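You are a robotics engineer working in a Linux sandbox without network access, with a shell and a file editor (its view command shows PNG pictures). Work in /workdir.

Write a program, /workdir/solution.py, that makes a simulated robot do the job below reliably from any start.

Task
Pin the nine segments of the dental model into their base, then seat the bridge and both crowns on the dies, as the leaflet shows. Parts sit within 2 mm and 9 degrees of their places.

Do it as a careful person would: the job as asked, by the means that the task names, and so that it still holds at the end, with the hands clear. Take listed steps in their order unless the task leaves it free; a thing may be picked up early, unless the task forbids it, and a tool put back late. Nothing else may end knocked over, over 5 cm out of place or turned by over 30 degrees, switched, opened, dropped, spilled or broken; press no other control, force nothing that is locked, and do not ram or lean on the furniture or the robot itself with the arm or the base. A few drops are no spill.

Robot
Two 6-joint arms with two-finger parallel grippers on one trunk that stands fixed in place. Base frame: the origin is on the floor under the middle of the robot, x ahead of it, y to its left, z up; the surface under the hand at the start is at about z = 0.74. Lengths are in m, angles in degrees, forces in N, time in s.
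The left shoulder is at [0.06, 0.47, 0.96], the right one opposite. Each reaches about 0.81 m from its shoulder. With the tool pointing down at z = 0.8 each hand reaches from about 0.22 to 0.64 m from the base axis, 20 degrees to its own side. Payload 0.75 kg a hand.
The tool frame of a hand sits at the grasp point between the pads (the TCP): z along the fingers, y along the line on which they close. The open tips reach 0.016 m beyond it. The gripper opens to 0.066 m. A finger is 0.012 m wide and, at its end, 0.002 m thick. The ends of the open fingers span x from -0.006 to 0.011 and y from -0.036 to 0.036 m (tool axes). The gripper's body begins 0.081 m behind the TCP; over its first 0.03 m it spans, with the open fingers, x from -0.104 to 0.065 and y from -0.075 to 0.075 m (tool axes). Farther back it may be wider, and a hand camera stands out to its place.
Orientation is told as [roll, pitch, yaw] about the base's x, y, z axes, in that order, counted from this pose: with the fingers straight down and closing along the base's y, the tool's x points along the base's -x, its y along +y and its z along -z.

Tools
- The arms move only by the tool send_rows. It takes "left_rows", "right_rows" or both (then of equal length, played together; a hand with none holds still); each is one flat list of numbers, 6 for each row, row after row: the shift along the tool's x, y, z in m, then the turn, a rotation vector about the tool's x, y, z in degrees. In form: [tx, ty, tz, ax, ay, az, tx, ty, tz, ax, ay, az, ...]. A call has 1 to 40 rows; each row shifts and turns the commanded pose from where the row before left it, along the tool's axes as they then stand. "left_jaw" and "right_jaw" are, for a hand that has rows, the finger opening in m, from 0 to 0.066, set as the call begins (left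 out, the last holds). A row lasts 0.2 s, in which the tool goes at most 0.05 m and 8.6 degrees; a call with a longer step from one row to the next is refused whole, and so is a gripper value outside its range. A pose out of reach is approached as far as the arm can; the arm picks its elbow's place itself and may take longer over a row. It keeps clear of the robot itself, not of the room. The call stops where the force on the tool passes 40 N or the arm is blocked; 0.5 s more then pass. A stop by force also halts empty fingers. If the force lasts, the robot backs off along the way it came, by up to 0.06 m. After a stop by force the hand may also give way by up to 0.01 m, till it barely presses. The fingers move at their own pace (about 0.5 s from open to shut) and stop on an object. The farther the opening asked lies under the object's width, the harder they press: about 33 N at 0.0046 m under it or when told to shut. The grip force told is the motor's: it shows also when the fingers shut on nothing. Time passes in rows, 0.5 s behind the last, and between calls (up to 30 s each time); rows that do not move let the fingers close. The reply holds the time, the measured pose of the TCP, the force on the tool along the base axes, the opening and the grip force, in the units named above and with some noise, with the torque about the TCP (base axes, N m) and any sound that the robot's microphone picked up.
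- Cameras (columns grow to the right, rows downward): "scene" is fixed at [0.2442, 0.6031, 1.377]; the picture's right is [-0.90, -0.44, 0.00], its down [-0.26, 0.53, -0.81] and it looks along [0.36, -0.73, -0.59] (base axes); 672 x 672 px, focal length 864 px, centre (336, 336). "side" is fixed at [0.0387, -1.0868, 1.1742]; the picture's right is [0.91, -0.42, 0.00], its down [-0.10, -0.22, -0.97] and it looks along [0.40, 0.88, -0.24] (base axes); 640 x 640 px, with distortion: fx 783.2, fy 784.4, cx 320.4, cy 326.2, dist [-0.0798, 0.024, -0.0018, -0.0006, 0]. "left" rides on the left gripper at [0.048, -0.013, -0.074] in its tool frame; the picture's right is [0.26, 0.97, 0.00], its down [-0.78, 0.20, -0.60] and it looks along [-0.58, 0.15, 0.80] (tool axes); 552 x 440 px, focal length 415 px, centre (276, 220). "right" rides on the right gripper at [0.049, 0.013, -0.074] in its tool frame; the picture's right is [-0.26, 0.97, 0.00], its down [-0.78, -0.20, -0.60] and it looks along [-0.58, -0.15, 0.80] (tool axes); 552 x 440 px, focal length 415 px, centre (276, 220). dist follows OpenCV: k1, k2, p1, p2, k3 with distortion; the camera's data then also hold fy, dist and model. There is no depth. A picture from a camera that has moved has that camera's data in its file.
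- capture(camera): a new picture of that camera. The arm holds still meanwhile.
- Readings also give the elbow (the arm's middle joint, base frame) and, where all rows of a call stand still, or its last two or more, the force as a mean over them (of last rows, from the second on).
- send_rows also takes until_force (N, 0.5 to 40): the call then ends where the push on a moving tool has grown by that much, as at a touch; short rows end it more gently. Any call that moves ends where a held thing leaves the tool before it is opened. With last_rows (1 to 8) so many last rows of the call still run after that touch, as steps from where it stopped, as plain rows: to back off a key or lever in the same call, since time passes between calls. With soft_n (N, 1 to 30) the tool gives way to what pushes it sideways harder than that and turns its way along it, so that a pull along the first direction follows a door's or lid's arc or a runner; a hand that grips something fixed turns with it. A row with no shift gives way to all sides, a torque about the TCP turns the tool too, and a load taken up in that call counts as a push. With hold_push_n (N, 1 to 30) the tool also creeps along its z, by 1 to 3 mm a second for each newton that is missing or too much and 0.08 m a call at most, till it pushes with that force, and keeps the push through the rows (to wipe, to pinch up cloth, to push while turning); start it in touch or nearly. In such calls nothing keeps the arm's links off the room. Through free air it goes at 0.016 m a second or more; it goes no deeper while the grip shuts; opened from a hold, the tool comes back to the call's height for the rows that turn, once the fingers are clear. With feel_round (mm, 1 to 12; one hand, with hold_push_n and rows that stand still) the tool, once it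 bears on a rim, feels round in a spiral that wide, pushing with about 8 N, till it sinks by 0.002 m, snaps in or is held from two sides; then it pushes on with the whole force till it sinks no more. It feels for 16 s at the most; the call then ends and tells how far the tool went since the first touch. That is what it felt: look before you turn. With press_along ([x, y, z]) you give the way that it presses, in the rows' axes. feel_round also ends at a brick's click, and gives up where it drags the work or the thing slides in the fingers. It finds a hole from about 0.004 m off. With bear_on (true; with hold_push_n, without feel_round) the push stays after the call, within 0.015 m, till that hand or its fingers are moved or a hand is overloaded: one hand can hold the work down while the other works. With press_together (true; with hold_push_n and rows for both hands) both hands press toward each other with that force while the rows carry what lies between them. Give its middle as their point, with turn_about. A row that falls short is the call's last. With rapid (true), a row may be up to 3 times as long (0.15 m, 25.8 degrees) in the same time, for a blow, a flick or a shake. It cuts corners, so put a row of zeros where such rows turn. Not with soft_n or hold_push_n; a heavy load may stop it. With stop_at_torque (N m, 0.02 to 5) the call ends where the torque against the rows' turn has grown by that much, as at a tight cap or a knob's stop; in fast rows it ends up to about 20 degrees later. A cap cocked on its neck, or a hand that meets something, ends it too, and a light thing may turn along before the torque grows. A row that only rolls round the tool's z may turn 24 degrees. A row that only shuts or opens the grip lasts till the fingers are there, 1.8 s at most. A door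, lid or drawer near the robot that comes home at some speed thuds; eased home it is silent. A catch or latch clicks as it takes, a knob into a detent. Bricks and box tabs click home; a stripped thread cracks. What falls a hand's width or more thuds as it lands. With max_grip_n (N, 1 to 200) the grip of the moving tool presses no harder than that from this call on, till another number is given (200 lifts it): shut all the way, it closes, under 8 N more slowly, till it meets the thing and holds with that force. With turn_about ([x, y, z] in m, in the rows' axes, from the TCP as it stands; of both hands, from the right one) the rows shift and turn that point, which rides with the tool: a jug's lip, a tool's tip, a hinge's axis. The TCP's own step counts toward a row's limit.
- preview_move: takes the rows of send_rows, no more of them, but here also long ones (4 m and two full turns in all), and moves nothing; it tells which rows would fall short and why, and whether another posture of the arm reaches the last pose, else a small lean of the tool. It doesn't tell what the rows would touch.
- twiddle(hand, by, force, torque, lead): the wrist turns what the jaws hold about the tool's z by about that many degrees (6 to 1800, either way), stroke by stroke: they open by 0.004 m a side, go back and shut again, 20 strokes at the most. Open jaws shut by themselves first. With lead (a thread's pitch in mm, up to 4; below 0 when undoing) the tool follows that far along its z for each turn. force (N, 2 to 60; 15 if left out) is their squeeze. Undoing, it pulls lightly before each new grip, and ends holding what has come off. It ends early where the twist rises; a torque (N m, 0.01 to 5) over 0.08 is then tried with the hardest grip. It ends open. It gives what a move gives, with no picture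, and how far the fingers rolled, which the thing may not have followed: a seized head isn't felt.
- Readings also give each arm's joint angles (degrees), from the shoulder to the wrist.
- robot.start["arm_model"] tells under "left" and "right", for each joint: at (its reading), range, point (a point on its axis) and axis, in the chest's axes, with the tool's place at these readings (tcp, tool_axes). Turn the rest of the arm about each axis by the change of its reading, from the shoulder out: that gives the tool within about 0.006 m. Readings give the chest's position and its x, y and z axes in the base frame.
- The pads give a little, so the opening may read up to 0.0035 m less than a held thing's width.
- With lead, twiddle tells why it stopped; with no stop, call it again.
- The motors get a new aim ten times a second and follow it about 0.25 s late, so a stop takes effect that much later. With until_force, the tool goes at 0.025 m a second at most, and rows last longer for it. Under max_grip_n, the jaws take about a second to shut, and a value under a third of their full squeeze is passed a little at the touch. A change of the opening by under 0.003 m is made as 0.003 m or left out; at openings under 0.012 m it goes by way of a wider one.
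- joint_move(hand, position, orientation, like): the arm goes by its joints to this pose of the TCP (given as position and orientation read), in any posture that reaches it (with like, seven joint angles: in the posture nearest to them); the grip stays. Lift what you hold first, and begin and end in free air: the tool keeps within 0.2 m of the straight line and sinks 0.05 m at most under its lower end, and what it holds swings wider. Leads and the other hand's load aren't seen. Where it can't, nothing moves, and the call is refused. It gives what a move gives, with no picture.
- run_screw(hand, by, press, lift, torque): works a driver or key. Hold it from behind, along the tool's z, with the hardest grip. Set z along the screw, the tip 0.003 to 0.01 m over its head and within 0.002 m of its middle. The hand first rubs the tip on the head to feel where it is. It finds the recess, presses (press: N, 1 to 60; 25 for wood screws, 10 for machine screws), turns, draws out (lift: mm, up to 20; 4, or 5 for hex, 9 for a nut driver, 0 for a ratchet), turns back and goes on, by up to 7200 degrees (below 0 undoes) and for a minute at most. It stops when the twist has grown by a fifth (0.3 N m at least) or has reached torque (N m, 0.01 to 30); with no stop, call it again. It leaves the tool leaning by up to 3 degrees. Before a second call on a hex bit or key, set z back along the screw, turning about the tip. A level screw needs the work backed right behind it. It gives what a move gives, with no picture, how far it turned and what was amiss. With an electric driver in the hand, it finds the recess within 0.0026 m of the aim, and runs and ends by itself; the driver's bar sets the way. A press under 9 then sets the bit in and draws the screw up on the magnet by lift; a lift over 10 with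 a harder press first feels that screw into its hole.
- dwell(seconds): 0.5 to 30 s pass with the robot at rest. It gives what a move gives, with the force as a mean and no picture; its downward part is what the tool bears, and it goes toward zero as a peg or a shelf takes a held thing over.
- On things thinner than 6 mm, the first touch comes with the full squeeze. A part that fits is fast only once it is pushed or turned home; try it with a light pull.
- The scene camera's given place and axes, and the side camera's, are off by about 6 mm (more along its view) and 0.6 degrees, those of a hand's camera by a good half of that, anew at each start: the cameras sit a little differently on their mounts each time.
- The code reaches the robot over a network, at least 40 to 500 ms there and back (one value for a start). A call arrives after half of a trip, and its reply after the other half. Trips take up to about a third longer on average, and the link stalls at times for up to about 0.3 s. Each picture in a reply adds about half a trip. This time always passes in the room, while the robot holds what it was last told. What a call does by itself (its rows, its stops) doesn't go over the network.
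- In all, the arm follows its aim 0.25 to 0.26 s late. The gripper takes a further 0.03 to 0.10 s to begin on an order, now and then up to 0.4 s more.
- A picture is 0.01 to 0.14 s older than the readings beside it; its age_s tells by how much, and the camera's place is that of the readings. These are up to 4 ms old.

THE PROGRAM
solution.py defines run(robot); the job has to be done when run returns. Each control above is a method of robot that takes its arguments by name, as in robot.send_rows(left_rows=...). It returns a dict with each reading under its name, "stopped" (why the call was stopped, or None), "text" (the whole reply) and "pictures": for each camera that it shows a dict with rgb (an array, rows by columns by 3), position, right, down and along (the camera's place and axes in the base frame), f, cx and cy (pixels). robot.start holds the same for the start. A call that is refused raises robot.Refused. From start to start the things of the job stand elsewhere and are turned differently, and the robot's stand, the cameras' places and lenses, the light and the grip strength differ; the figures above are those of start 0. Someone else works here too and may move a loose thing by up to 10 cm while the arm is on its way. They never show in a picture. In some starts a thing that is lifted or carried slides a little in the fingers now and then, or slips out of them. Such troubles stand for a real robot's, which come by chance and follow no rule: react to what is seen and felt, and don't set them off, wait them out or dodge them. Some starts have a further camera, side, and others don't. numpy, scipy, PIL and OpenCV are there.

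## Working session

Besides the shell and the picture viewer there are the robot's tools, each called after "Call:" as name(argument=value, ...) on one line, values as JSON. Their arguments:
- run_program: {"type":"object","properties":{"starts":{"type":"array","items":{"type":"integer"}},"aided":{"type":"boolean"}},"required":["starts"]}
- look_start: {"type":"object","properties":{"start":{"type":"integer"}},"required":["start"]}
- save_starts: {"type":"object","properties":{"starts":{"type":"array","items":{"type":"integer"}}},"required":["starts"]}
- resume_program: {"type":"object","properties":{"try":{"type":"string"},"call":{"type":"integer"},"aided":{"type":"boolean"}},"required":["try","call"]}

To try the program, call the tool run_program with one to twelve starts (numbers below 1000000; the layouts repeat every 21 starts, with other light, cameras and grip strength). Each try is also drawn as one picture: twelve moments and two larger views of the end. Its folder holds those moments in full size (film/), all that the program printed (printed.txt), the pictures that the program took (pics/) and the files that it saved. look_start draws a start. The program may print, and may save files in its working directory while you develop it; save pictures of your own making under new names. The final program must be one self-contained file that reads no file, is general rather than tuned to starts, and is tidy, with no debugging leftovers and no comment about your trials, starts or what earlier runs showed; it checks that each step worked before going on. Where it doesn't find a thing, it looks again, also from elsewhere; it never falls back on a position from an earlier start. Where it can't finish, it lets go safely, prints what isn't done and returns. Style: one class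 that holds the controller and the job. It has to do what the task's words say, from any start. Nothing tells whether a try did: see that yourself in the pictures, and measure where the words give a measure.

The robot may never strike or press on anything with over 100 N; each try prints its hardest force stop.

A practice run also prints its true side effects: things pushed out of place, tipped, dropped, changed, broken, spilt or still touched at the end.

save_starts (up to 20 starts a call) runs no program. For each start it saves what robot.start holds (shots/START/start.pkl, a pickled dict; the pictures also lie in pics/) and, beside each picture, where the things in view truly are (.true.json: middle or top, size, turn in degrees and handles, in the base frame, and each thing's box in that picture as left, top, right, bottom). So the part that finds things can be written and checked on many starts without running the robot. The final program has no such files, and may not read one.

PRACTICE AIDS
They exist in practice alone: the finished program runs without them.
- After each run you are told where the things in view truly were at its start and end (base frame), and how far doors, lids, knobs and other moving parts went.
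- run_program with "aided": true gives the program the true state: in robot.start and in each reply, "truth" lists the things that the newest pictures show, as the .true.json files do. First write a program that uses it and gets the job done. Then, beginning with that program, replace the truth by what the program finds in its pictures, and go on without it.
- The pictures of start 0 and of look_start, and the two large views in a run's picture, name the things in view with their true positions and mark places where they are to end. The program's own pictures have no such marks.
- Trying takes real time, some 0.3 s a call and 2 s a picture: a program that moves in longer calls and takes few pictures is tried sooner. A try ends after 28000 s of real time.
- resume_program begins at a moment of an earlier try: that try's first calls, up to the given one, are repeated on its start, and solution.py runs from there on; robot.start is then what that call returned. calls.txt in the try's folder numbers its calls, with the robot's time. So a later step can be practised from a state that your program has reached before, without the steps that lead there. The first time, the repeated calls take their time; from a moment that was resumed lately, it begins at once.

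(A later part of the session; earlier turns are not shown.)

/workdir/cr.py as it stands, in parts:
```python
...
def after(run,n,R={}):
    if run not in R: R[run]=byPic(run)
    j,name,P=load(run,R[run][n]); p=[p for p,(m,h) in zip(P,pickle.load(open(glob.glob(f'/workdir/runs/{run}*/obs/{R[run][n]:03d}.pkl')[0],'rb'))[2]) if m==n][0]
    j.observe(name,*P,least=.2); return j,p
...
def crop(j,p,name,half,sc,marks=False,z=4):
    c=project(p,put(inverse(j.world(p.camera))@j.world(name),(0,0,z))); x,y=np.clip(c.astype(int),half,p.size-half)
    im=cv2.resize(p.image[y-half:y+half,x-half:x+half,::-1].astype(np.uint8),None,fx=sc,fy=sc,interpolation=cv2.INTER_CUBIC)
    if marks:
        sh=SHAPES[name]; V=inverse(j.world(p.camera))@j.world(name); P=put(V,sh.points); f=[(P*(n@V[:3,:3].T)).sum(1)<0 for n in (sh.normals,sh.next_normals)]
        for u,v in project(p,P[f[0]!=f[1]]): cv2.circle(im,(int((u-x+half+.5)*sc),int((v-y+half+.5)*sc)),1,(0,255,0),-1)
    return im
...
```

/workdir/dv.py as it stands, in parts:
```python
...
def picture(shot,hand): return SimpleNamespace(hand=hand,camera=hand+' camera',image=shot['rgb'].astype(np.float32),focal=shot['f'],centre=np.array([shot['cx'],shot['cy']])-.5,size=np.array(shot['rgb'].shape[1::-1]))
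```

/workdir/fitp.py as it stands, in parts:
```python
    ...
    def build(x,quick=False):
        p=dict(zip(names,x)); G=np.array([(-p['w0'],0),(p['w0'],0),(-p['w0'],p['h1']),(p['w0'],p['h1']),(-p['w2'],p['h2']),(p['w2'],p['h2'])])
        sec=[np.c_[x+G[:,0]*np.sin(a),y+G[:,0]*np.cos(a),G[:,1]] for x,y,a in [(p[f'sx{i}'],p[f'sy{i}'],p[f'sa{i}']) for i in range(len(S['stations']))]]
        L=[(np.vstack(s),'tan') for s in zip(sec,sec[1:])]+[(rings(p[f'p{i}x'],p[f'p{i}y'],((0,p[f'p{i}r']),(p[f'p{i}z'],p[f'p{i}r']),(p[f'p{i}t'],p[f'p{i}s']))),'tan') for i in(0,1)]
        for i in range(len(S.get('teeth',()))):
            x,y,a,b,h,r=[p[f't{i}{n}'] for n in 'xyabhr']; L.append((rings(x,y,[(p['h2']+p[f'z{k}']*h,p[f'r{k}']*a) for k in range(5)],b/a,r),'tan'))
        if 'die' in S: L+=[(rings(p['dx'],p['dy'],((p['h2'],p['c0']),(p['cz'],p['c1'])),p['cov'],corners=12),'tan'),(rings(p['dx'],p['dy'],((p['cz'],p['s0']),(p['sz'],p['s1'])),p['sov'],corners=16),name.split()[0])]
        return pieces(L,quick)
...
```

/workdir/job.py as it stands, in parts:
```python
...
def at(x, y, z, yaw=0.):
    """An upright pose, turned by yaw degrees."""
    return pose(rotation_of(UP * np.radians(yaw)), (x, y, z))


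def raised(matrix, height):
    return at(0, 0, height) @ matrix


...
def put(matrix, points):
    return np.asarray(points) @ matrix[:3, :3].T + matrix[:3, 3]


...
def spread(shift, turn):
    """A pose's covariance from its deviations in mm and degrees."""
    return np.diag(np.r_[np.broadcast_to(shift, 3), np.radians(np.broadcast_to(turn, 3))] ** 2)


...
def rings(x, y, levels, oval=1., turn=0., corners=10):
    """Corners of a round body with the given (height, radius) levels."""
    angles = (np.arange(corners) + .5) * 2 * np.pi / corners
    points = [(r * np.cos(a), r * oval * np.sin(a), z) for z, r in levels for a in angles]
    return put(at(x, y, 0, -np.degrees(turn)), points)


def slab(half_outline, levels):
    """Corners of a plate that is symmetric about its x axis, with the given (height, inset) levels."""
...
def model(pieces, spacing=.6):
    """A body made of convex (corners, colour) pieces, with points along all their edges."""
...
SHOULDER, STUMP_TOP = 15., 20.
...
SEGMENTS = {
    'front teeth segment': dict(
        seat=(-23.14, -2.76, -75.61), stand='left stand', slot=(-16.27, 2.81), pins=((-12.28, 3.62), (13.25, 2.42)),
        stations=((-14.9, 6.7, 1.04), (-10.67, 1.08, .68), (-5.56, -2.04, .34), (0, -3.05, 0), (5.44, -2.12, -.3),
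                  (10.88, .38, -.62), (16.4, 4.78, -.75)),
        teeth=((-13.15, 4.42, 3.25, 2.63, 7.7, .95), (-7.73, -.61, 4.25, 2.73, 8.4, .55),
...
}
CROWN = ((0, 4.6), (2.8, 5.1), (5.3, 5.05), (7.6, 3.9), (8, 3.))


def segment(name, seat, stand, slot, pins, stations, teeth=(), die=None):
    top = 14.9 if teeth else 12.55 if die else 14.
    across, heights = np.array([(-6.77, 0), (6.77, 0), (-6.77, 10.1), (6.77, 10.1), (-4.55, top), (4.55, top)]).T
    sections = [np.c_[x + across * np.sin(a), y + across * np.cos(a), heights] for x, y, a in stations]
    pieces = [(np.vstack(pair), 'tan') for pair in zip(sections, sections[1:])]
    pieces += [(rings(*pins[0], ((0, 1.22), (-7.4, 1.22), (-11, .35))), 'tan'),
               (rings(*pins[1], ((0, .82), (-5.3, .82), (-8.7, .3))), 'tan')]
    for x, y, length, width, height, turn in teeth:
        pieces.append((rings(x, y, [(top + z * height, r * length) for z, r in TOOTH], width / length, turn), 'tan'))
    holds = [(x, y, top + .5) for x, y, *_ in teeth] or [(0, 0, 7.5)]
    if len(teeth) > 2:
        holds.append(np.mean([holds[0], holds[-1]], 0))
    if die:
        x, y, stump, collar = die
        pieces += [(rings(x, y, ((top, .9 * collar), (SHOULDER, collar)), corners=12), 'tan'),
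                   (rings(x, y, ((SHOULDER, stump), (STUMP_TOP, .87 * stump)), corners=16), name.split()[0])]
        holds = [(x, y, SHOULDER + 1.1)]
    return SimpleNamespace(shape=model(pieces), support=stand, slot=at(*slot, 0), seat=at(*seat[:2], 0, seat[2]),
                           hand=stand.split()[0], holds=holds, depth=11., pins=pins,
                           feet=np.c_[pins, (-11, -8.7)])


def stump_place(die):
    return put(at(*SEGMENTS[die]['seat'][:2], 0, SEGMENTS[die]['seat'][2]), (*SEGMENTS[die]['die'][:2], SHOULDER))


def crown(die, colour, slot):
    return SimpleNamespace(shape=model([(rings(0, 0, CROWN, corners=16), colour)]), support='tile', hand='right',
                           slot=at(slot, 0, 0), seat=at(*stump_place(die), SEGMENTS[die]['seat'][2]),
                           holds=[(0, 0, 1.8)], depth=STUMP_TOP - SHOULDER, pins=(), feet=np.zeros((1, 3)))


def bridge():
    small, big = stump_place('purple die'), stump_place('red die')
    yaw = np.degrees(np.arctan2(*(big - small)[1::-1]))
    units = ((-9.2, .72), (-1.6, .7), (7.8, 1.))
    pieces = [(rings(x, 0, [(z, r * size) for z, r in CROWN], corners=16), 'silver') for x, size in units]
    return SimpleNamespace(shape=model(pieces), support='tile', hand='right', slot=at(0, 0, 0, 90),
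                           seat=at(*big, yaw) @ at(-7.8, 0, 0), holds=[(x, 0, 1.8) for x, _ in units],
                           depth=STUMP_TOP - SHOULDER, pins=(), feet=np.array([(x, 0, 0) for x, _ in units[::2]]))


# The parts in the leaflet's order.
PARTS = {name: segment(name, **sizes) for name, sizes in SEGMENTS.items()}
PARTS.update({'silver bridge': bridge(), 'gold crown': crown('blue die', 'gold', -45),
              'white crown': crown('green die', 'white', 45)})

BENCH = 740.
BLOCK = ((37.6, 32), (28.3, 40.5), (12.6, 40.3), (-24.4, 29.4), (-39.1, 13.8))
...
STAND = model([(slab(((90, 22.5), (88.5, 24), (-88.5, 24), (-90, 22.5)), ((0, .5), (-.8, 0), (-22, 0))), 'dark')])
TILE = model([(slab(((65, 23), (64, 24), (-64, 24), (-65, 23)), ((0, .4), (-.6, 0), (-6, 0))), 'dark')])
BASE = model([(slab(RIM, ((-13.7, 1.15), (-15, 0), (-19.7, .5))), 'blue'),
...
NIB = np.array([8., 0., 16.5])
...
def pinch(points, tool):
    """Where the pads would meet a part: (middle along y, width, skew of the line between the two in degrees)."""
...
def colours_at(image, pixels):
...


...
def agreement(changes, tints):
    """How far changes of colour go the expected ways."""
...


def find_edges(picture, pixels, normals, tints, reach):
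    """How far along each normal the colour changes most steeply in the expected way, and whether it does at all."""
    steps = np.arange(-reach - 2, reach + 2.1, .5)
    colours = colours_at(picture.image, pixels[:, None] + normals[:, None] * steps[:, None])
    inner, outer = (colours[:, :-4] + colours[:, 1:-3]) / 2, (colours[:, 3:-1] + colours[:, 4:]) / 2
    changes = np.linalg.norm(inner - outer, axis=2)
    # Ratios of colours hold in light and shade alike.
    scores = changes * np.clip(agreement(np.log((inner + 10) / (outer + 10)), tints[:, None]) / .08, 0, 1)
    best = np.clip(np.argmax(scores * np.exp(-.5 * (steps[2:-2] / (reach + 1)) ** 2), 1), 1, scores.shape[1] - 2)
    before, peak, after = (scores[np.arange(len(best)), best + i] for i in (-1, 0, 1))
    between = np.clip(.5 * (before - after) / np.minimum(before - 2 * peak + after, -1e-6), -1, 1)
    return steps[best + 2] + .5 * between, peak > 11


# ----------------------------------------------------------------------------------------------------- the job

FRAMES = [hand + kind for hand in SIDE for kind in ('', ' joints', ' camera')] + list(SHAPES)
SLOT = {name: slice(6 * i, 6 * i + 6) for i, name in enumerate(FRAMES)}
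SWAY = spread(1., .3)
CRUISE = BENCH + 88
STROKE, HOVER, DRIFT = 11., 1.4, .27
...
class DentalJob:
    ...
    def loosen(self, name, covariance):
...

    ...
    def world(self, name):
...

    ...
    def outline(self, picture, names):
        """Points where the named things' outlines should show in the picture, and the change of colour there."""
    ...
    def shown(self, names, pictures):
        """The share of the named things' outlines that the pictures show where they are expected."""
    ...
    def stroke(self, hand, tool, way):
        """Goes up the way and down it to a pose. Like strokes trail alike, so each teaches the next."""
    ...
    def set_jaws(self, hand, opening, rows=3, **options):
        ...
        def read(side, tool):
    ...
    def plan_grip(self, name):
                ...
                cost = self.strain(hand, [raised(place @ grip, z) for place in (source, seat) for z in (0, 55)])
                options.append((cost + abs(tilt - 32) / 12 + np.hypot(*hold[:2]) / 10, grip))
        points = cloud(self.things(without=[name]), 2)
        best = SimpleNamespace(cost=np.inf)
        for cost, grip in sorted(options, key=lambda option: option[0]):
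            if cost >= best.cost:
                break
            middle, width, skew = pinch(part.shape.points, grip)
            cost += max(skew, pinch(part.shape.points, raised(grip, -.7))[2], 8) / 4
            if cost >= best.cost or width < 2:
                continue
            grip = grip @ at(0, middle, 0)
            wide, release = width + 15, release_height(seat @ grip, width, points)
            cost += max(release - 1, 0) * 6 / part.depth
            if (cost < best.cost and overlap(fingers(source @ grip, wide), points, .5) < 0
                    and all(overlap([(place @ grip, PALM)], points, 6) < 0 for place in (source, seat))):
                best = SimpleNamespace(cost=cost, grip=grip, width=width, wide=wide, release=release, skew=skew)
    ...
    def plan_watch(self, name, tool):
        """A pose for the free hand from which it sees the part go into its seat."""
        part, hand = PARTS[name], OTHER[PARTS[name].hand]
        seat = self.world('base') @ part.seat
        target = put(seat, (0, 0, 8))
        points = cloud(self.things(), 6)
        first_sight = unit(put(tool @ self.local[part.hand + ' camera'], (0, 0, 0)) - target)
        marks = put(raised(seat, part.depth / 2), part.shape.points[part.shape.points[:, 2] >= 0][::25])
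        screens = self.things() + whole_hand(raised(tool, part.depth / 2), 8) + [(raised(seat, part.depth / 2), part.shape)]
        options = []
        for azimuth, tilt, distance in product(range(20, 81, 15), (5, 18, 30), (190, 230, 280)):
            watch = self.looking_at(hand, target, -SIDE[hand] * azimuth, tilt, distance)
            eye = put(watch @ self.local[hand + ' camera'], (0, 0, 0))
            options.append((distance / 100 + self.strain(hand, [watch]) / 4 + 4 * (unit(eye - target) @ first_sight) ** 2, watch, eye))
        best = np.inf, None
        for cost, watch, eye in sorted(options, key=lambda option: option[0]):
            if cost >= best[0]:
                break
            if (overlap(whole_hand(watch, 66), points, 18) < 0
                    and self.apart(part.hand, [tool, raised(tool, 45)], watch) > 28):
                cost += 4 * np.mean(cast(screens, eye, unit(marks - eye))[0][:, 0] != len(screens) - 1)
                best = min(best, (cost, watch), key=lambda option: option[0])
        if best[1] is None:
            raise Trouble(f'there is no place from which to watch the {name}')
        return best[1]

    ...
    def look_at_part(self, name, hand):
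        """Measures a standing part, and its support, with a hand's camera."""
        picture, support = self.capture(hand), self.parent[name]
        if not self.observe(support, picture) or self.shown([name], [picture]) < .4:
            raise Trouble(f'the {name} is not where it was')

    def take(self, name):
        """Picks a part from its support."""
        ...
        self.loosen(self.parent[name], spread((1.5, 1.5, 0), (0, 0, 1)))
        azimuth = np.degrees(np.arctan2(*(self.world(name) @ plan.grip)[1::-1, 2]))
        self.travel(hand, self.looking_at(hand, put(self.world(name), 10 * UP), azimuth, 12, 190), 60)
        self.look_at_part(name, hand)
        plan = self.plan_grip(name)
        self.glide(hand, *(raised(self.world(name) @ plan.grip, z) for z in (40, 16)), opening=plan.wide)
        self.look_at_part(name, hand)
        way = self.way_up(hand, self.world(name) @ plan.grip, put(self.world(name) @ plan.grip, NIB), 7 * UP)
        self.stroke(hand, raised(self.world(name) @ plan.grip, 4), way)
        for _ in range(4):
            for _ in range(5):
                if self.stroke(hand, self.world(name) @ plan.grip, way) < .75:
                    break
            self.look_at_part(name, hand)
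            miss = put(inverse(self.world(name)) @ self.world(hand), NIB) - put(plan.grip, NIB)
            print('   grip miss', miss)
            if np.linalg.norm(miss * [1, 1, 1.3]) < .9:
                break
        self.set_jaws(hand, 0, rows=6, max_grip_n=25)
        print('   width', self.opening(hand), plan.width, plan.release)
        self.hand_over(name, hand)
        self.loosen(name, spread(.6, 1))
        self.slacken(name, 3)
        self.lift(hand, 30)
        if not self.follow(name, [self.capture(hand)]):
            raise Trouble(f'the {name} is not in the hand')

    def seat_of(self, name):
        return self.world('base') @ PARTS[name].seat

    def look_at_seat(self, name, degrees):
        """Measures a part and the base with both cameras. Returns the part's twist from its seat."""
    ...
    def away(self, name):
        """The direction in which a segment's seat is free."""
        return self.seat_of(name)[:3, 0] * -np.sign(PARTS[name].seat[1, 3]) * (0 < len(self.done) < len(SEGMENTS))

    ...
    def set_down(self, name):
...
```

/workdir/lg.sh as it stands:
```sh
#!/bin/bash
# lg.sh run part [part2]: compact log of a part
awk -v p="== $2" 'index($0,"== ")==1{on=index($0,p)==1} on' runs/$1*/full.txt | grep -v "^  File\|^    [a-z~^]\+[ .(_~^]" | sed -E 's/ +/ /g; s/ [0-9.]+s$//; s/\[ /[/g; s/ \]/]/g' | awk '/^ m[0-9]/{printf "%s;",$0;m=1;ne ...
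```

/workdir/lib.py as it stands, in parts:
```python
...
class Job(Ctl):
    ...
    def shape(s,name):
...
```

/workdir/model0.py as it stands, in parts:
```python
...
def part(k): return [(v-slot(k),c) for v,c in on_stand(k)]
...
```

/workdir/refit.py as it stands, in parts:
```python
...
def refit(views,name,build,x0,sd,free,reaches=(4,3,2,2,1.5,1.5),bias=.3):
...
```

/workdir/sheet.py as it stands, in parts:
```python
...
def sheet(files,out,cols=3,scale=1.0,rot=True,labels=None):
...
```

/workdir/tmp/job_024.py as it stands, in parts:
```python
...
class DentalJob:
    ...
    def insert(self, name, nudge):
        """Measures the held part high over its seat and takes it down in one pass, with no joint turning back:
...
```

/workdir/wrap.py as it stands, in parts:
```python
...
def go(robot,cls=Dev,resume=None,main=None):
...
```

```bash
cd /workdir; python3 - <<'E'
s=open('job.py').read()
a=s.index("def bridge():"); b=s.index("# The parts in the leaflet's order.")
s=s[:a]+'''def bridge():
    small, big = stump_place('purple die'), stump_place('red die')
    yaw = np.degrees(np.arctan2(*(big - small)[1::-1]))
    pieces = [(rings(x, 0, levels, corners=16), 'silver') for x, levels in BRIDGE]
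    return SimpleNamespace(shape=model(pieces), support='tile', hand='right', slot=at(0, 0, 0, 90),
                           seat=at(*(small + big) / 2, yaw), holds=[(x, 0, 1.8) for x, _ in BRIDGE],
                           depth=STUMP_TOP - SHOULDER, pins=(), feet=np.array([(x, 0, 0) for x, _ in BRIDGE[::-2]]))


'''+s[b:]
s=s.replace("CROWN = ((0, 4.6), (2.8, 5.1), (5.3, 5.05), (7.6, 3.9), (8, 3.))",'''CROWN = ((0, 4.7), (2.8, 5.15), (5.3, 5.1), (7.4, 4.4), (8.1, 3.2))
BRIDGE = ((-8.5, ((0, 3.3), (2.8, 3.7), (5.3, 3.65), (7.4, 3.1), (8.1, 2.2))),
          (-.8, ((.3, 1.2), (2.2, 2.9), (4.6, 3.6), (7., 3.2), (7.8, 2.4))), (8.5, CROWN))''')
open('job.py','w').write(s)
E
cat refit.py | head -40; cat > fitc.py <<'E'
from refit import *
from cr import after,crop,sheet
import copy
def V(name,L):
    out=[]
    for n in L:
        j,p=after('026',n); out.append((j,p))
    return out
def run(name,L,P,build):
    v=V(name,L); names=list(P); so=sys.stdout; sys.stdout=open('/dev/null','w')
    x,e=refit(v,name,lambda x,quick=False:pieces(build(dict(zip(names,x))),quick),np.array([a[0] for a in P.values()]),[a[1] for a in P.values()],spread(.6,.3),reaches=(4,3,3,2,2,1.5),bias=.2); sys.stdout=so
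    print(name,{k:round(float(a),2) for k,a in zip(names,x)}); return [crop(j,p,name,54,3,True) for j,p in v]
def prof(pre,L): 
    P={}
    for i,(z,r) in enumerate(L): P[f'{pre}z{i}']=(z,.4 if i==4 or (i==0 and z) else .01); P[f'{pre}r{i}']=(r,.4)
    return P
def lev(p,pre): return [(p[f'{pre}z{i}'],p[f'{pre}r{i}']) for i in range(5)]
ims=run('white crown',[675,677],prof('',CROWN),lambda p:[(rings(0,0,lev(p,''),corners=16),'white')])
ims+=run('gold crown',[671,673,667],prof('',CROWN),lambda p:[(rings(0,0,lev(p,''),corners=16),'gold')])
ims+=run('silver bridge',[659,661,663,665,667,669],{**prof('a',BRIDGE[0][1]),**prof('b',BRIDGE[1][1]),**prof('c',CROWN),'x':(-.8,.5),'y':(0,.5),'ov':(1,.1)},
  lambda p:[(rings(-8.5,0,lev(p,'a'),corners=16),'silver'),(rings(p['x'],p['y'],lev(p,'b'),p['ov'],corners=16),'silver'),(rings(8.5,0,lev(p,'c'),corners=16),'silver')])
sheet(ims,'tmp/a.png',4,1)
E
python3 fitc.py
```

```text
"""bundle-adjust model parameters: views = [(job,picture)], build(x)->model, frame name"""
from dv import *
import job
def refit(views,name,build,x0,sd,free,reaches=(4,3,2,2,1.5,1.5),bias=.3):
    x=np.array(x0,float); sd=np.array(sd,float); n=len(x)
    for reach in reaches:
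        M=build(x); SHAPES[name]=M; A=np.diag(1/sd**2); b=(x0-x)/sd**2; store=[]; G=[]
        C=np.vstack([s.corners for s in M.solids]); own=np.concatenate([[i]*len(s.corners) for i,s in enumerate(M.solids)])
        dC=np.array([(np.vstack([s.corners for s in build(x+d*1e-3,True)])-C)/1e-3 for d in np.eye(n)])
        # each edge sample = mix of two corners
        mix=np.zeros((len(M.points),len(C)))
        for i,(p,r,o) in enumerate(zip(M.points,M.runs,M.owners)):
            idx=np.flatnonzero(own==o); u=unit(r); t=(C[idx]-p)@u; on=np.linalg.norm(C[idx]-p-t[:,None]*u,axis=1)<1e-5; a,c=idx[on&(t<0)][0],idx[on&(t>0)][0]; ta,tc=(C[a]-p)@u,(C[c]-p)@u; mix[i,a]=tc/(tc-ta); mix[i,c]=-ta/(tc-ta)
        from scipy.spatial import cKDTree; tree=cKDTree(M.points)
        for j,p in views:
            o=j.outline(p,[name]); W=j.world(name); m,f=find_edges(p,o.pixels,o.normals,o.tints,reach); p.marks=o,m,f
            w=o.weights*f/(1+(m/(.3*reach+.1))**2)**2/.25; i=tree.query(put(inverse(W),o.points))[1]
            Js=np.einsum('nk,pnk->np',o.slopes[:,:3]@W[:3,:3],np.einsum('nc,pck->pnk',mix[i],dC)); Jp=np.c_[o.slopes@adjoint(W),np.ones(len(m))]
            B=Jp.T@(Jp*w[:,None])+np.diag(np.r_[1/np.diag(free),1/bias**2]); K=np.linalg.solve(B,(Jp*w[:,None]).T); R=(Js*w[:,None]).T-(Js*w[:,None]).T@Jp@K
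            A+=R@Js; b+=R@m; store.append((K,Js,m)); G.append(o.weights@(f&(abs(m)<1))/o.weights.sum())
        d=np.linalg.solve(A,b); x+=d
        for (j,p),(K,Js,m) in zip(views,store): j.local[name]=j.local[name]@step((K@(m-Js@d))[:6])
        print(reach,'good %.3f'%np.mean(G),'min %.2f'%min(G))
    return x,np.sqrt(np.diag(np.linalg.inv(A)))
def pieces(P,quick): return [SimpleNamespace(corners=c) for c,_ in P] if quick else model(P)
white crown {'z0': -0.0, 'r0': 4.83, 'z1': 2.8, 'r1': 5.18, 'z2': 5.3, 'r2': 5.15, 'z3': 7.4, 'r3': 4.61, 'z4': 8.28, 'r4': 3.34}
gold crown {'z0': 0.0, 'r0': 4.57, 'z1': 2.8, 'r1': 5.23, 'z2': 5.3, 'r2': 5.1, 'z3': 7.4, 'r3': 4.5, 'z4': 8.01, 'r4': 3.2}
silver bridge {'az0': -0.0, 'ar0': 3.37, 'az1': 2.8, 'ar1': 3.59, 'az2': 5.3, 'ar2': 3.62, 'az3': 7.4, 'ar3': 3.07, 'az4': 7.87, 'ar4': 2.05, 'bz0': 0.32, 'br0': 1.17, 'bz1': 2.2, 'br1': 2.46, 'bz2': 4.6, 'br2': 3.33, 'bz3': 7.0, 'br3': 3.43, 'bz4': 7.65, 'br4': 2.86, 'cz0': 0.0, 'cr0': 4.06, 'cz1': 2.8, 'cr1': 5.29, 'cz2': 5.3, 'cr2': 5.04, 'cz3': 7.4, 'cr3': 4.36, 'cz4': 7.99, 'cr4': 3.09, 'x': -1.05, 'y': -0.33, 'ov': 0.99}
```

```bash
cd /workdir; python3 - <<'E'
s=open('job.py').read()
a=s.index("CROWN = ((0, 4.7)"); b=s.index("def segment(")
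s=s[:a]+'''CROWN = ((0, 4.75), (2.8, 5.18), (5.3, 5.12), (7.4, 4.5), (8.15, 3.25))
BRIDGE = ((-8.5, 0, ((0, 3.35), (2.8, 3.62), (5.3, 3.6), (7.4, 3.1), (7.95, 2.1))),
          (-1., -.3, ((.3, 1.2), (2.2, 2.5), (4.6, 3.35), (7., 3.4), (7.65, 2.85))), (8.5, 0, CROWN))


'''+s[b:]
a=s.index("    return SimpleNamespace(shape=model(pieces), support=stand"); b=s.index("# The parts in the leaflet's order.")
s=s[:a]+'''    return SimpleNamespace(shape=model(pieces), support=stand, slot=at(*slot, 0), seat=at(*seat[:2], 0, seat[2]),
                           hand=stand.split()[0], holds=holds, depth=11., pins=pins, dies=(),
                           feet=np.c_[pins, (-11, -8.7)], free_side=-np.sign(seat[1]) * (len(teeth) < 3))


def stump(die):
    return np.array([*SEGMENTS[die]['die'][:2], SHOULDER])


def stump_place(die):
    return put(at(*SEGMENTS[die]['seat'][:2], 0, SEGMENTS[die]['seat'][2]), stump(die))


def crown(die, colour, slot):
    return SimpleNamespace(shape=model([(rings(0, 0, CROWN, corners=16), colour)]), support='tile', hand='right',
                           slot=at(slot, 0, 0), seat=at(*stump_place(die), SEGMENTS[die]['seat'][2]), dies=(die,),
                           holds=[(0, 0, 1.8)], depth=STUMP_TOP - SHOULDER, pins=(), feet=np.zeros((1, 3)),
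                           free_side=-1)


def bridge():
    dies = ('purple die', 'red die')
    small, big = map(stump_place, dies)
    yaw = np.degrees(np.arctan2(*(big - small)[1::-1]))
    return SimpleNamespace(shape=model([(rings(*piece, corners=16), 'silver') for piece in BRIDGE]), support='tile',
                           hand='right', slot=at(0, 0, 0, 90), seat=at(*(small + big) / 2, yaw), dies=dies,
                           holds=[(x, 0, 1.8) for x in (-6, 8.5)], depth=STUMP_TOP - SHOULDER, pins=(),
                           feet=np.array([(x, y, 0) for x, y, _ in BRIDGE[::-2]]), free_side=0)


'''+s[b:]
s=s.replace('''        return self.world('base') @ PARTS[name].seat

''','''        """Where a part is to end; crowns follow their dies, which have some play."""
        shifts = [put(self.world(die), stump(die)) - put(self.seat_of(die), stump(die)) for die in PARTS[name].dies]
        return at(*np.mean(shifts or [np.zeros(3)], 0)) @ self.world('base') @ PARTS[name].seat

''')
s=s.replace('''        """The direction in which a segment's seat is free."""
        return self.seat_of(name)[:3, 0] * -np.sign(PARTS[name].seat[1, 3]) * (0 < len(self.done) < len(SEGMENTS))''','''        """The direction in which a part's seat is free."""
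        return self.seat_of(name)[:3, 0] * PARTS[name].free_side''')
s=s.replace("cost += max(skew, pinch(part.shape.points, raised(grip, -.7))[2], 8) / 4","cost += (max(skew, pinch(part.shape.points, raised(grip, -.7))[2]) / 8) ** 2")
s=s.replace("product(range(20, 81, 15), (5, 18, 30), (190, 230, 280))","product(range(5, 96, 15), (5, 18, 30), (190, 230, 280, 340))")
open('job.py','w').write(s)
E
python3 tplan.py 2 5 7 0 1 19 | cut -c1-260
```

```text
front teeth segment | 30/40 x14 r0.0 s1 m46 w80/30/234 | 40/40 x14 r0.0 s1 m42 w95/30/234 | 30/40 x14 r0.0 s1 m46 w80/30/234 | 30/35 x14 r0.0 s1 m30 w80/30/234 | 30/40 x14 r0.0 s1 m46 w80/30/234 | 30/40 x14 r0.0 s1 m46 w80/30/234
canine segment | 90/35 x0 r8.0 s0 m52 w95/30/234 | 90/35 x0 r8.0 s0 m52 w95/30/234 | 90/35 x0 r8.0 s0 m52 w95/30/234 | 80/35 x-0 r7.5 s2 m38 w95/30/234 | 95/35 x0 r7.8 s2 m53 w95/30/234 | 90/35 x0 r8.0 s0 m52 w95/30/234
purple die | 35/30 x-0 r4.8 s0 m55 w-95/30/234 | 35/30 x-0 r4.8 s0 m55 w-95/30/234 | 35/30 x-0 r4.8 s0 m55 w-95/30/234 | 35/30 x-0 r4.8 s0 m55 w-95/30/234 | 35/30 x-0 r4.8 s0 m55 w-95/30/234 | 35/30 x-0 r4.8 s0 m55 w-95/30/234
premolar segment | 175/35 x-4 r0.0 s2 m45 w-95/30/234 | 175/35 x-4 r0.0 s2 m45 w-95/30/234 | 175/35 x-4 r0.0 s2 m45 w-95/30/234 | 175/35 x-4 r0.0 s2 m45 w-95/30/234 | 175/35 x-4 r0.0 s2 m45 w-95/30/234 | 175/35 x-4 r0.0 s2 m45 w-95/30/234
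bare ridge segment | 0/45 x0 r0.9 s0 m29 w-95/30/284 | 0/45 x0 r0.9 s0 m29 w-95/30/284 | 0/45 x0 r0.9 s0 m29 w-95/30/284 | 0/45 x0 r0.9 s0 m29 w-95/30/284 | 0/45 x0 r0.9 s0 m29 w-95/30/284 | 0/45 x0 r0.9 s0 m29 w-95/30/284
blue die | 190/40 x-0 r0.8 s1 m54 w-95/30/234 | 190/40 x-0 r0.8 s1 m54 w-80/30/234 | 190/40 x-0 r0.8 s1 m54 w-95/30/234 | 190/40 x-0 r0.8 s1 m54 w-80/30/234 | 190/40 x-0 r0.8 s1 m54 w-95/30/234 | 190/40 x-0 r0.8 s1 m54 w-80/30/234
red die | 335/45 x-0 r0.0 s1 m31 w80/30/234 | 325/45 x-0 r0.0 s1 m38 w80/30/234 | 325/45 x-0 r0.0 s1 m38 w80/30/234 | 325/45 x-0 r0.0 s1 m38 w80/30/234 | FAIL there is no way to h | 325/45 x-0 r0.0 s1 m38 w80/30/234
green die | 120/40 x1 r2.9 s1 m49 w80/30/234 | 120/35 x1 r2.6 s1 m31 w95/30/234 | 150/40 x1 r0.2 s1 m45 w95/30/234 | FAIL there is no way to h | 135/35 x1 r1.2 s0 m37 w95/26/235 | 150/40 x1 r0.2 s1 m45 w95/30/234
back molar segment | 35/35 x-2 r0.6 s1 m75 w-95/45/192 | 35/35 x-2 r0.6 s1 m75 w-95/45/193 | 35/35 x-2 r0.6 s1 m75 w-95/45/192 | 35/35 x-2 r0.6 s1 m75 w-95/45/192 | 35/35 x-2 r0.6 s1 m75 w-95/45/192 | 35/35 x-2 r0.6 s1 m75 w-95/45/192
silver bridge | 10/35 x9 r0.0 s1 m35 w-95/32/234 | 20/35 x8 r0.0 s1 m52 w-95/32/234 | 25/30 x9 r0.9 s1 m46 w-95/32/234 | 25/30 x9 r0.9 s1 m46 w-95/32/234 | 20/35 x8 r0.0 s1 m52 w-95/32/234 | 20/35 x8 r0.0 s1 m52 w-95/32/234
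gold crown | 205/35 x-0 r0.2 s1 m50 w-95/30/284 | 205/35 x-0 r0.2 s1 m50 w-95/30/284 | 185/40 x-0 r0.0 s1 m42 w-95/30/234 | 185/35 x-0 r0.0 s1 m33 w-95/30/234 | 205/35 x-0 r0.2 s1 m50 w-95/30/284 | 175/40 x-0 r0.0 s1 m34 w-95/30/234
white crown | 200/40 x0 r0.9 s1 m48 w-80/30/234 | 200/40 x0 r0.9 s1 m48 w-80/30/234 | 190/40 x-0 r0.0 s0 m37 w-95/30/234 | 190/40 x-0 r0.0 s0 m31 w-95/30/234 | 200/40 x0 r0.9 s1 m48 w-80/30/234 | FAIL there is no way to h
68.47637677192688
```

```bash
cd /workdir; python3 - <<'E'
s=open('job.py').read()
a=s.index("        self.stroke(hand, raised(self.world(name) @ plan.grip, 4), way)"); b=s.index("        self.set_jaws(hand, 0, rows=6")
s=s[:a]+'''        self.stroke(hand, raised(self.world(name) @ plan.grip, 4), way)
        self.look_at_part(name, hand)
        creep = np.zeros(3)
        for _ in range(4):
            for _ in range(5):
                if self.stroke(hand, at(*-creep) @ self.world(name) @ plan.grip, way) < .75:
                    break
            self.look_at_part(name, hand)
            tool = self.world(name) @ plan.grip
            miss = put(self.world(hand), NIB) - put(tool, NIB)
            print('   grip miss', miss)
            if np.linalg.norm(miss) < 1.5 and abs(miss[2]) < .8 and abs(miss @ tool[:3, 1]) < .9:
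                break
            creep += .5 * miss
'''+s[b:]
open('job.py','w').write(s)
E
cat > solution.py <<'E'
import sys; sys.path.insert(0,'/workdir')
from wrap import *
def main(j):
    j.loosen('silver bridge',spread(.1,.1))
    for name in list(PARTS)[9:]:
        j.take(name); j.set_down(name)
def run(robot): go(robot,resume=('/workdir/runs/025_start5/ck_silver.pkl',657),main=main)
E
```

```text
(no output)
```

Call:
resume_program(try="025_start5", call=657, aided=true)

```text
start 5: the program ran to its end; ended at 767 s after 2 calls; force stops 0; side effects: none; picture: runs/027_start5/film.png
truly, at the start (base frame, m): front teeth segment middle [0.399, 0.18, 0.768], turned -53.0 degrees; canine segment middle [0.425, 0.142, 0.768], turned -53.0 degrees; premolar segment middle [0.378, -0.136, 0.768], turned -81.0 degrees; blue die middle [0.396, -0.244, 0.767], turned -81.0 degrees; green die middle [0.445, 0.114, 0.767], turned -53.0 degrees; purple die middle [0.384, -0.171, 0.767], turned -81.0 degrees; bare ridge segment middle [0.401, -0.277, 0.763], turned -81.0 degrees; red die middle [0.367, 0.217, 0.767], turned -53.0 degrees; back molar segment middle [0.39, -0.207, 0.767], turned -81.0 degrees; gold crown middle [0.533, -0.115, 0.75], turned -124.0 degrees; white crown middle [0.483, -0.19, 0.75], turned -124.0 degrees; silver bridge middle [0.508, -0.153, 0.75], turned -34.0 degrees; die stand middle [0.406, 0.166, 0.751], turned -53.0 degrees; die stand middle [0.39, -0.207, 0.751], turned -81.0 degrees; mixing tile middle [0.508, -0.153, 0.743], turned -124.0 degrees
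truly, at the end (base frame, m): front teeth segment middle [0.517, -0.034, 0.79], turned -75.0 degrees; canine segment middle [0.523, -0.015, 0.79], turned -144.0 degrees; premolar segment middle [0.533, -0.009, 0.79], turned -157.0 degrees; blue die middle [0.546, -0.004, 0.789], turned -168.0 degrees; green die middle [0.558, -0.003, 0.789], turned -178.0 degrees; purple die middle [0.53, -0.05, 0.789], turned -27.0 degrees; bare ridge segment middle [0.537, -0.053, 0.785], turned -19.0 degrees; red die middle [0.546, -0.056, 0.789], turned -12.0 degrees; back molar segment middle [0.56, -0.057, 0.789], turned -5.0 degrees; gold crown middle [0.533, -0.115, 0.75], turned -124.0 degrees; white crown middle [0.483, -0.19, 0.75], turned -124.0 degrees; silver bridge middle [0.508, -0.153, 0.75], turned -34.0 degrees; mixing tile middle [0.508, -0.153, 0.743], turned -124.0 degrees; die stand middle [0.387, -0.208, 0.751], turned -81.0 degrees; die stand middle [0.406, 0.166, 0.751], turned -53.0 degrees; leaflet middle [0.774, -0.03, 0.873], turned -82.0 degrees
  File "/workdir/job.py", line 1018, in look_at_part
    raise Trouble(f'the {name} is not where it was')
job.Trouble: the silver bridge is not where it was
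```

```bash
cd /workdir; head -4 runs/027*/full.txt; python3 v.py 027 2 130 659 r659 c2
```

```text
== silver call 657 t 761.7
  o232 c659r tile FAIL 0.48/314 [0. 0. 0.] [0. 0. 0.] 0.3s
Traceback (most recent call last):
  File "/workdir/wrap.py", line 49, in go
```

View /workdir/tmp/a.png

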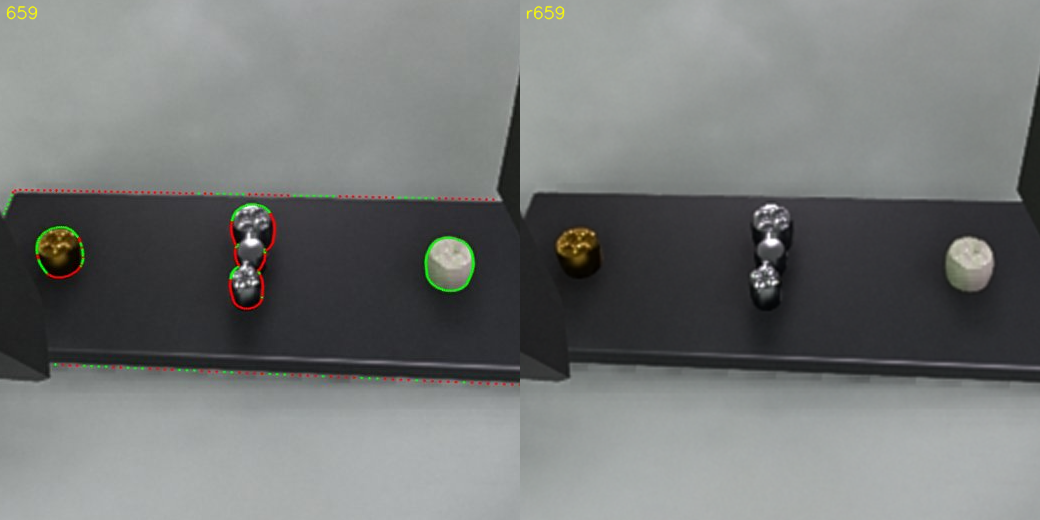

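```bash
cd /workdir; cat > fitt.py <<'E'
from refit import *
from cr import after,crop,sheet
v=[after('026',n) for n in range(659,678,2)]
P={'l':(65,1),'w':(24,1),'c':(1,1),'i0':(.4,.6),'z1':(-.6,.6),'z2':(-5.2,.6),'i3':(.3,.6)}
def build(x,quick=False):
    p=dict(zip(P,x)); l,w,c=p['l'],p['w'],p['c']
    return pieces([(slab(((l,w-c),(l-c,w),(c-l,w),(-l,w-c)),((0,p['i0']),(p['z1'],0),(p['z2'],0),(-6,p['i3']))),'dark')],quick)
x,e=refit(v,'tile',build,np.array([a[0] for a in P.values()]),[a[1] for a in P.values()],spread(.4,.2),reaches=(4,3,3,2,2,1.5),bias=.2)
print(dict(zip(P,x.round(2))),e)
E
python3 fitt.py
```

```text
4 good 0.627 min 0.30
3 good 0.848 min 0.63
3 good 0.846 min 0.59
2 good 0.881 min 0.69
2 good 0.882 min 0.69
1.5 good 0.891 min 0.68
{'l': np.float64(64.9), 'w': np.float64(23.86), 'c': np.float64(0.25), 'i0': np.float64(1.19), 'z1': np.float64(-1.0), 'z2': np.float64(-4.68), 'i3': np.float64(0.37)} [0.11 0.05 0.12 0.21 0.13 0.25 0.09]
```

```bash
cd /workdir; python3 - <<'E'
s=open('job.py').read()
s=s.replace("TILE = model([(slab(((65, 23), (64, 24), (-64, 24), (-65, 23)), ((0, .4), (-.6, 0), (-6, 0))), 'dark')])",
"TILE = model([(slab(((64.9, 23.2), (64.2, 23.9), (-64.2, 23.9), (-64.9, 23.2)),\n                    ((0, 1.1), (-1, 0), (-4.7, 0), (-6, .6))), 'dark')])")
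s=s.replace("self.shown([name], [picture]) < .4:","self.shown([name], [picture]) < (.15 if PARTS[name].dies else .4):")
open('job.py','w').write(s)
E
```

```text
(no output)
```

Call:
resume_program(try="025_start5", call=657, aided=true)

```text
start 5: the program ran to its end; ended at 790 s after 24 calls; force stops 0; side effects: none; picture: runs/028_start5/film.png
truly, at the start (base frame, m): front teeth segment middle [0.399, 0.18, 0.768], turned -53.0 degrees; canine segment middle [0.425, 0.142, 0.768], turned -53.0 degrees; premolar segment middle [0.378, -0.136, 0.768], turned -81.0 degrees; blue die middle [0.396, -0.244, 0.767], turned -81.0 degrees; green die middle [0.445, 0.114, 0.767], turned -53.0 degrees; purple die middle [0.384, -0.171, 0.767], turned -81.0 degrees; bare ridge segment middle [0.401, -0.277, 0.763], turned -81.0 degrees; red die middle [0.367, 0.217, 0.767], turned -53.0 degrees; back molar segment middle [0.39, -0.207, 0.767], turned -81.0 degrees; gold crown middle [0.533, -0.115, 0.75], turned -124.0 degrees; white crown middle [0.483, -0.19, 0.75], turned -124.0 degrees; silver bridge middle [0.508, -0.153, 0.75], turned -34.0 degrees; die stand middle [0.406, 0.166, 0.751], turned -53.0 degrees; die stand middle [0.39, -0.207, 0.751], turned -81.0 degrees; mixing tile middle [0.508, -0.153, 0.743], turned -124.0 degrees
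truly, at the end (base frame, m): front teeth segment middle [0.517, -0.034, 0.79], turned -75.0 degrees; canine segment middle [0.523, -0.015, 0.79], turned -144.0 degrees; premolar segment middle [0.533, -0.009, 0.79], turned -157.0 degrees; blue die middle [0.546, -0.004, 0.789], turned -168.0 degrees; green die middle [0.558, -0.003, 0.789], turned -178.0 degrees; purple die middle [0.53, -0.05, 0.789], turned -27.0 degrees; bare ridge segment middle [0.537, -0.053, 0.785], turned -19.0 degrees; red die middle [0.546, -0.056, 0.789], turned -12.0 degrees; back molar segment middle [0.56, -0.057, 0.789], turned -5.0 degrees; gold crown middle [0.533, -0.115, 0.75], turned -124.0 degrees; white crown middle [0.483, -0.19, 0.75], turned -124.0 degrees; silver bridge middle [0.508, -0.153, 0.75], turned -34.0 degrees; mixing tile middle [0.508, -0.153, 0.743], turned -124.0 degrees; die stand middle [0.387, -0.208, 0.751], turned -81.0 degrees; die stand middle [0.406, 0.166, 0.751], turned -53.0 degrees; leaflet middle [0.774, -0.03, 0.873], turned -82.0 degrees
  File "/workdir/job.py", line 1019, in look_at_part
    raise Trouble(f'the {name} is not where it was')
job.Trouble: the silver bridge is not where it was
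```

```bash
cd /workdir; ./lg.sh 028 silver | grep -v "^ *[~^]" | head -24 | cut -c1-200; python3 v.py 028 2 80 661 664 r664 c4 $(ls runs/028*/obs/d*.jpg | tail -1 | grep -o '[0-9]*\.jpg' | cut -d. -f1)
```

```text
== silver call 657 t 761.7
 o232 c659r tile 0.80/315 [-0.3 -0.3 -0.2] [0.1 -0.2 0.]
 shown silver 0.31/66
 o233 c661r tile 0.59/325 [1.1 -0. -0.2] [-0.1 -0.1 0.1]
 shown silver 0.30/114
 way 1.34 [1.2 0.4 0.4]
 m662 r [0.2 1.1 -0.4] 0.3; m663 r [0.7 0.6 0.5] 0.5;
 o234 c664r tile 0.50/334 [-0.1 0. -0.2] [-0. 0. 0.1]
 shown silver 0.21/122
 m666 r [-0.4 -0.1 -1.7] 0.2; m668 r [0.4 0.2 0.9] 0.2; m670 r [-0.9 -0.3 -1.6] 0.2; m672 r [-0.4 0.7 0.4] 0.2; m674 r [0.3 0.3 0.1] 0.3; m676 r [0.3 0.3 0.6] 0.2; m678 r [-0. 0.3 -0.8] 0.2; m680 r [0
 o235 c681r tile FAIL 0.49/323 [0. 0. 0.] [0. 0. 0.]
Traceback (most recent call last):
job.Trouble: the silver bridge is not where it was
```

View /workdir/tmp/a.png

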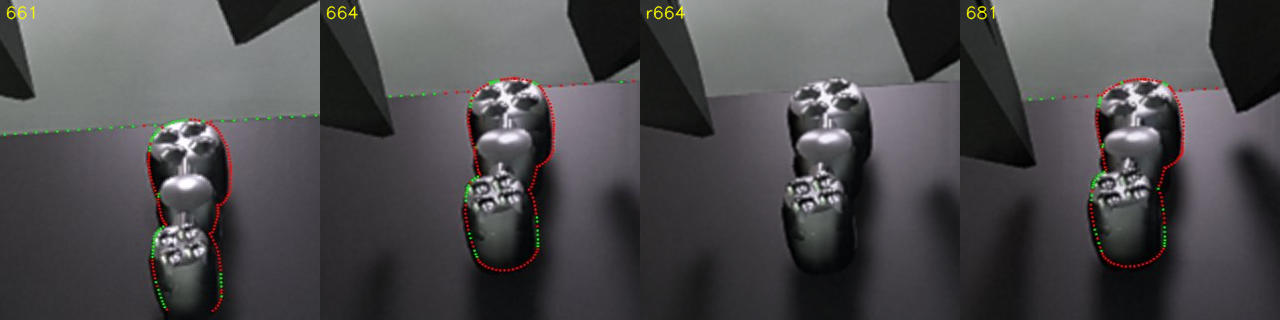

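```bash
cd /workdir; cat > t.py <<'E'
from cr import *
import job
def fe(picture,pixels,normals,tints,reach):
    steps = np.arange(-reach - 2, reach + 2.1, .5)
    colours = colours_at(picture.image, pixels[:, None] + normals[:, None] * steps[:, None])
    inner, outer = (colours[:, :-4] + colours[:, 1:-3]) / 2, (colours[:, 3:-1] + colours[:, 4:]) / 2
    changes = np.linalg.norm(inner - outer, axis=2); g=np.clip(agreement(np.log((inner + 10) / (outer + 10)), tints[:, None]) / .08, 0, 1)
    b=(changes*g).argmax(1); i=np.arange(len(b)); return steps[b+2],changes[i,b],g[i,b],((inner+outer)/2).mean(2)[i,b]
for n in (659,661,681):
    j,p=after('028',n); o=j.outline(p,['silver bridge']); m,c,g,l=fe(p,o.pixels,o.normals,o.tints,3)
    m2,c2,g2,l2=fe(p,o.pixels+o.normals*8,o.normals,o.tints,2)
    q=[10,25,50,75,90]; print(n,'miss',np.percentile(m,q),'chg',np.percentile(c,q),'gate',np.percentile(g,q),'lum',np.percentile(l,q),'bg chg',np.percentile(c2,q))
ims=[crop(j,p,'silver bridge',54,6,k) for k in (0,1)]
ims=[(255*(i/255.)**.6).astype(np.uint8) for i in ims]; sheet(ims,'tmp/a.png',2,1)
E
python3 t.py
```

```text
659 miss [-4.   -4.   -3.   -1.88  0.  ] chg [ 23.35  40.85  70.5  112.81 185.84] gate [1. 1. 1. 1. 1.] lum [ 22.02  34.02  57.64  98.59 132.09] bg chg [0.57 0.78 1.44 4.5  6.58]
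661 miss [-4.   -4.   -3.5  -1.   -0.15] chg [  6.51  10.95  32.48  89.01 134.72] gate [1. 1. 1. 1. 1.] lum [ 13.56  18.51  38.9   95.29 144.95] bg chg [ 1.41  2.4   3.48  5.65 10.59]
681 miss [-4.  -4.  -3.5 -1.5 -0.5] chg [  4.28  10.08  24.69  92.02 138.04] gate [1. 1. 1. 1. 1.] lum [  8.33  15.05  38.57 111.88 148.2 ] bg chg [ 1.67  2.68  4.32  6.6  15.52]
```

View /workdir/tmp/a.png

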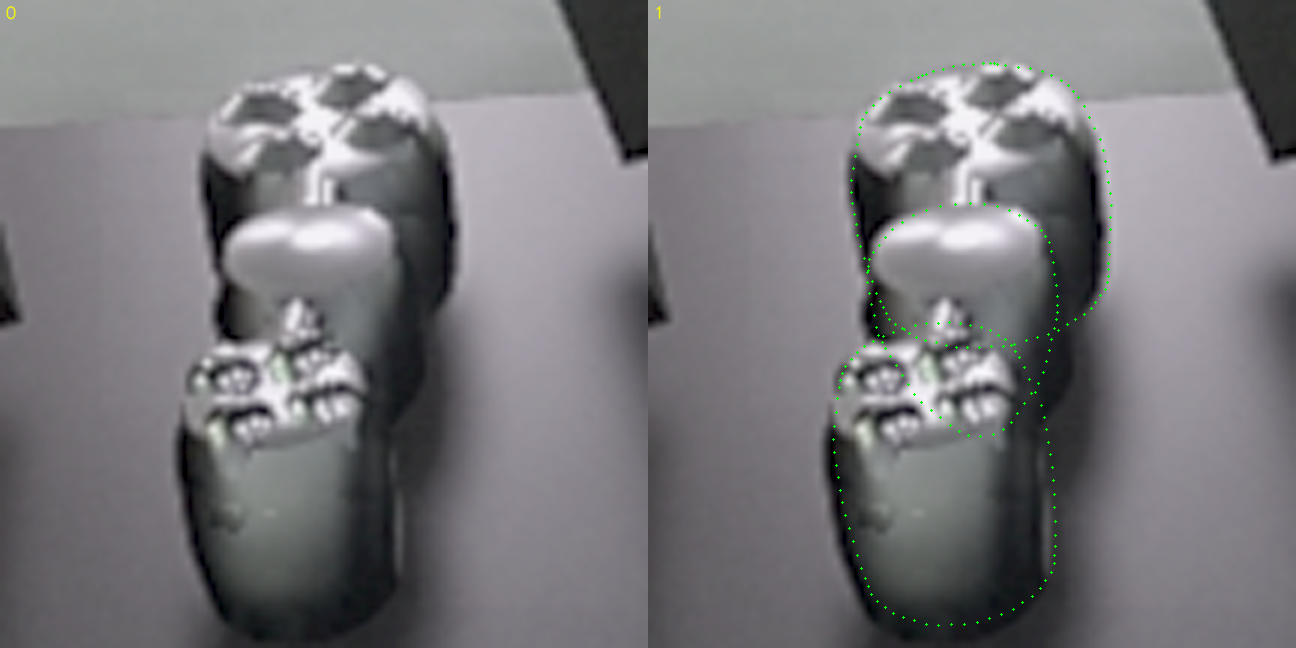

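```bash
cd /workdir; python3 - <<'E'
s=open('job.py').read()
a=s.index("def find_edges("); b=s.index("# ----------------------------------------------------------------------------------------------------- the job")
s=s[:a]+'''def find_edges(picture, pixels, normals, tints, reach):
    """How far along each normal the colour changes most steeply in the expected way, and whether it does at all."""
    steps = np.arange(-reach - 2, reach + 2.1, .5)
    colours = colours_at(picture.image, pixels[:, None] + normals[:, None] * steps[:, None])
    inner, outer = (colours[:, :-4] + colours[:, 1:-3]) / 2, (colours[:, 3:-1] + colours[:, 4:]) / 2
    # Ratios of colours hold in light and shade alike.
    gates = np.clip(agreement(np.log((inner + 10) / (outer + 10)), tints[:, None]) / .08, 0, 1)
    scores = np.linalg.norm(inner - outer, axis=2) * gates / np.minimum(5 + (inner + outer).mean(2) / 25, 11)
    # A glossy thing has glints within, so its outermost edge counts.
    peaks = np.pad((scores[:, 1:-1] >= scores[:, :-2]) & (scores[:, 1:-1] > scores[:, 2:]), ((0, 0), (1, 1)))
    clear = np.tanh(scores / 2.5) ** 2 * peaks
    outermost = clear * np.cumprod(1 - .8 * clear[:, ::-1], 1)[:, ::-1] / (1 - .8 * clear)
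    merits = np.where(tints[:, 3:] != 0, outermost, scores) * np.exp(-.5 * (steps[2:-2] / (reach + 1)) ** 2)
    best = np.clip(merits.argmax(1), 1, scores.shape[1] - 2)
    before, peak, after = (scores[np.arange(len(best)), best + i] for i in (-1, 0, 1))
    between = np.clip(.5 * (before - after) / np.minimum(before - 2 * peak + after, -1e-6), -1, 1)
    return steps[best + 2] + .5 * between, peak > 1


'''+s[b:]
s=s.replace("changes), tints[:, None])","changes), tints[:, None])")
open('job.py','w').write(s)
E
sed -i 's/\[659,661,663,665,667,669\],{/[659,661,663,665,667,669,-659,-661,-664,-681],{/; s/j,p=after(.026.,n); out/j,p=after("026" if n>0 else "028",abs(n)); out/; s/BRIDGE\[0\]\[1\]/BRIDGE[0][2]/; s/BRIDGE\[1\]\[1\]/BRIDGE[1][2]/' fitc.py; sed -i "s/^sheet(ims,'tmp\/a.png',4,1)/sheet([(255*(i\/255.)**.6).astype(np.uint8) for i in ims[3:]],'tmp\/a.png',4,1)/" fitc.py; python3 fitc.py
```

```text
white crown {'z0': -0.0, 'r0': 4.86, 'z1': 2.8, 'r1': 5.22, 'z2': 5.3, 'r2': 5.19, 'z3': 7.4, 'r3': 4.61, 'z4': 8.22, 'r4': 3.4}
gold crown {'z0': 0.0, 'r0': 4.54, 'z1': 2.8, 'r1': 4.99, 'z2': 5.3, 'r2': 4.88, 'z3': 7.4, 'r3': 4.53, 'z4': 8.16, 'r4': 3.18}
silver bridge {'az0': 0.0, 'ar0': 3.37, 'az1': 2.8, 'ar1': 3.57, 'az2': 5.3, 'ar2': 3.51, 'az3': 7.4, 'ar3': 3.01, 'az4': 7.9, 'ar4': 2.04, 'bz0': 0.16, 'br0': 1.55, 'bz1': 2.2, 'br1': 2.42, 'bz2': 4.6, 'br2': 3.08, 'bz3': 7.0, 'br3': 3.4, 'bz4': 7.33, 'br4': 3.29, 'cz0': 0.0, 'cr0': 4.03, 'cz1': 2.8, 'cr1': 4.89, 'cz2': 5.3, 'cr2': 4.82, 'cz3': 7.4, 'cr3': 4.26, 'cz4': 7.92, 'cr4': 3.12, 'x': -0.98, 'y': -0.42, 'ov': 0.97}
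```

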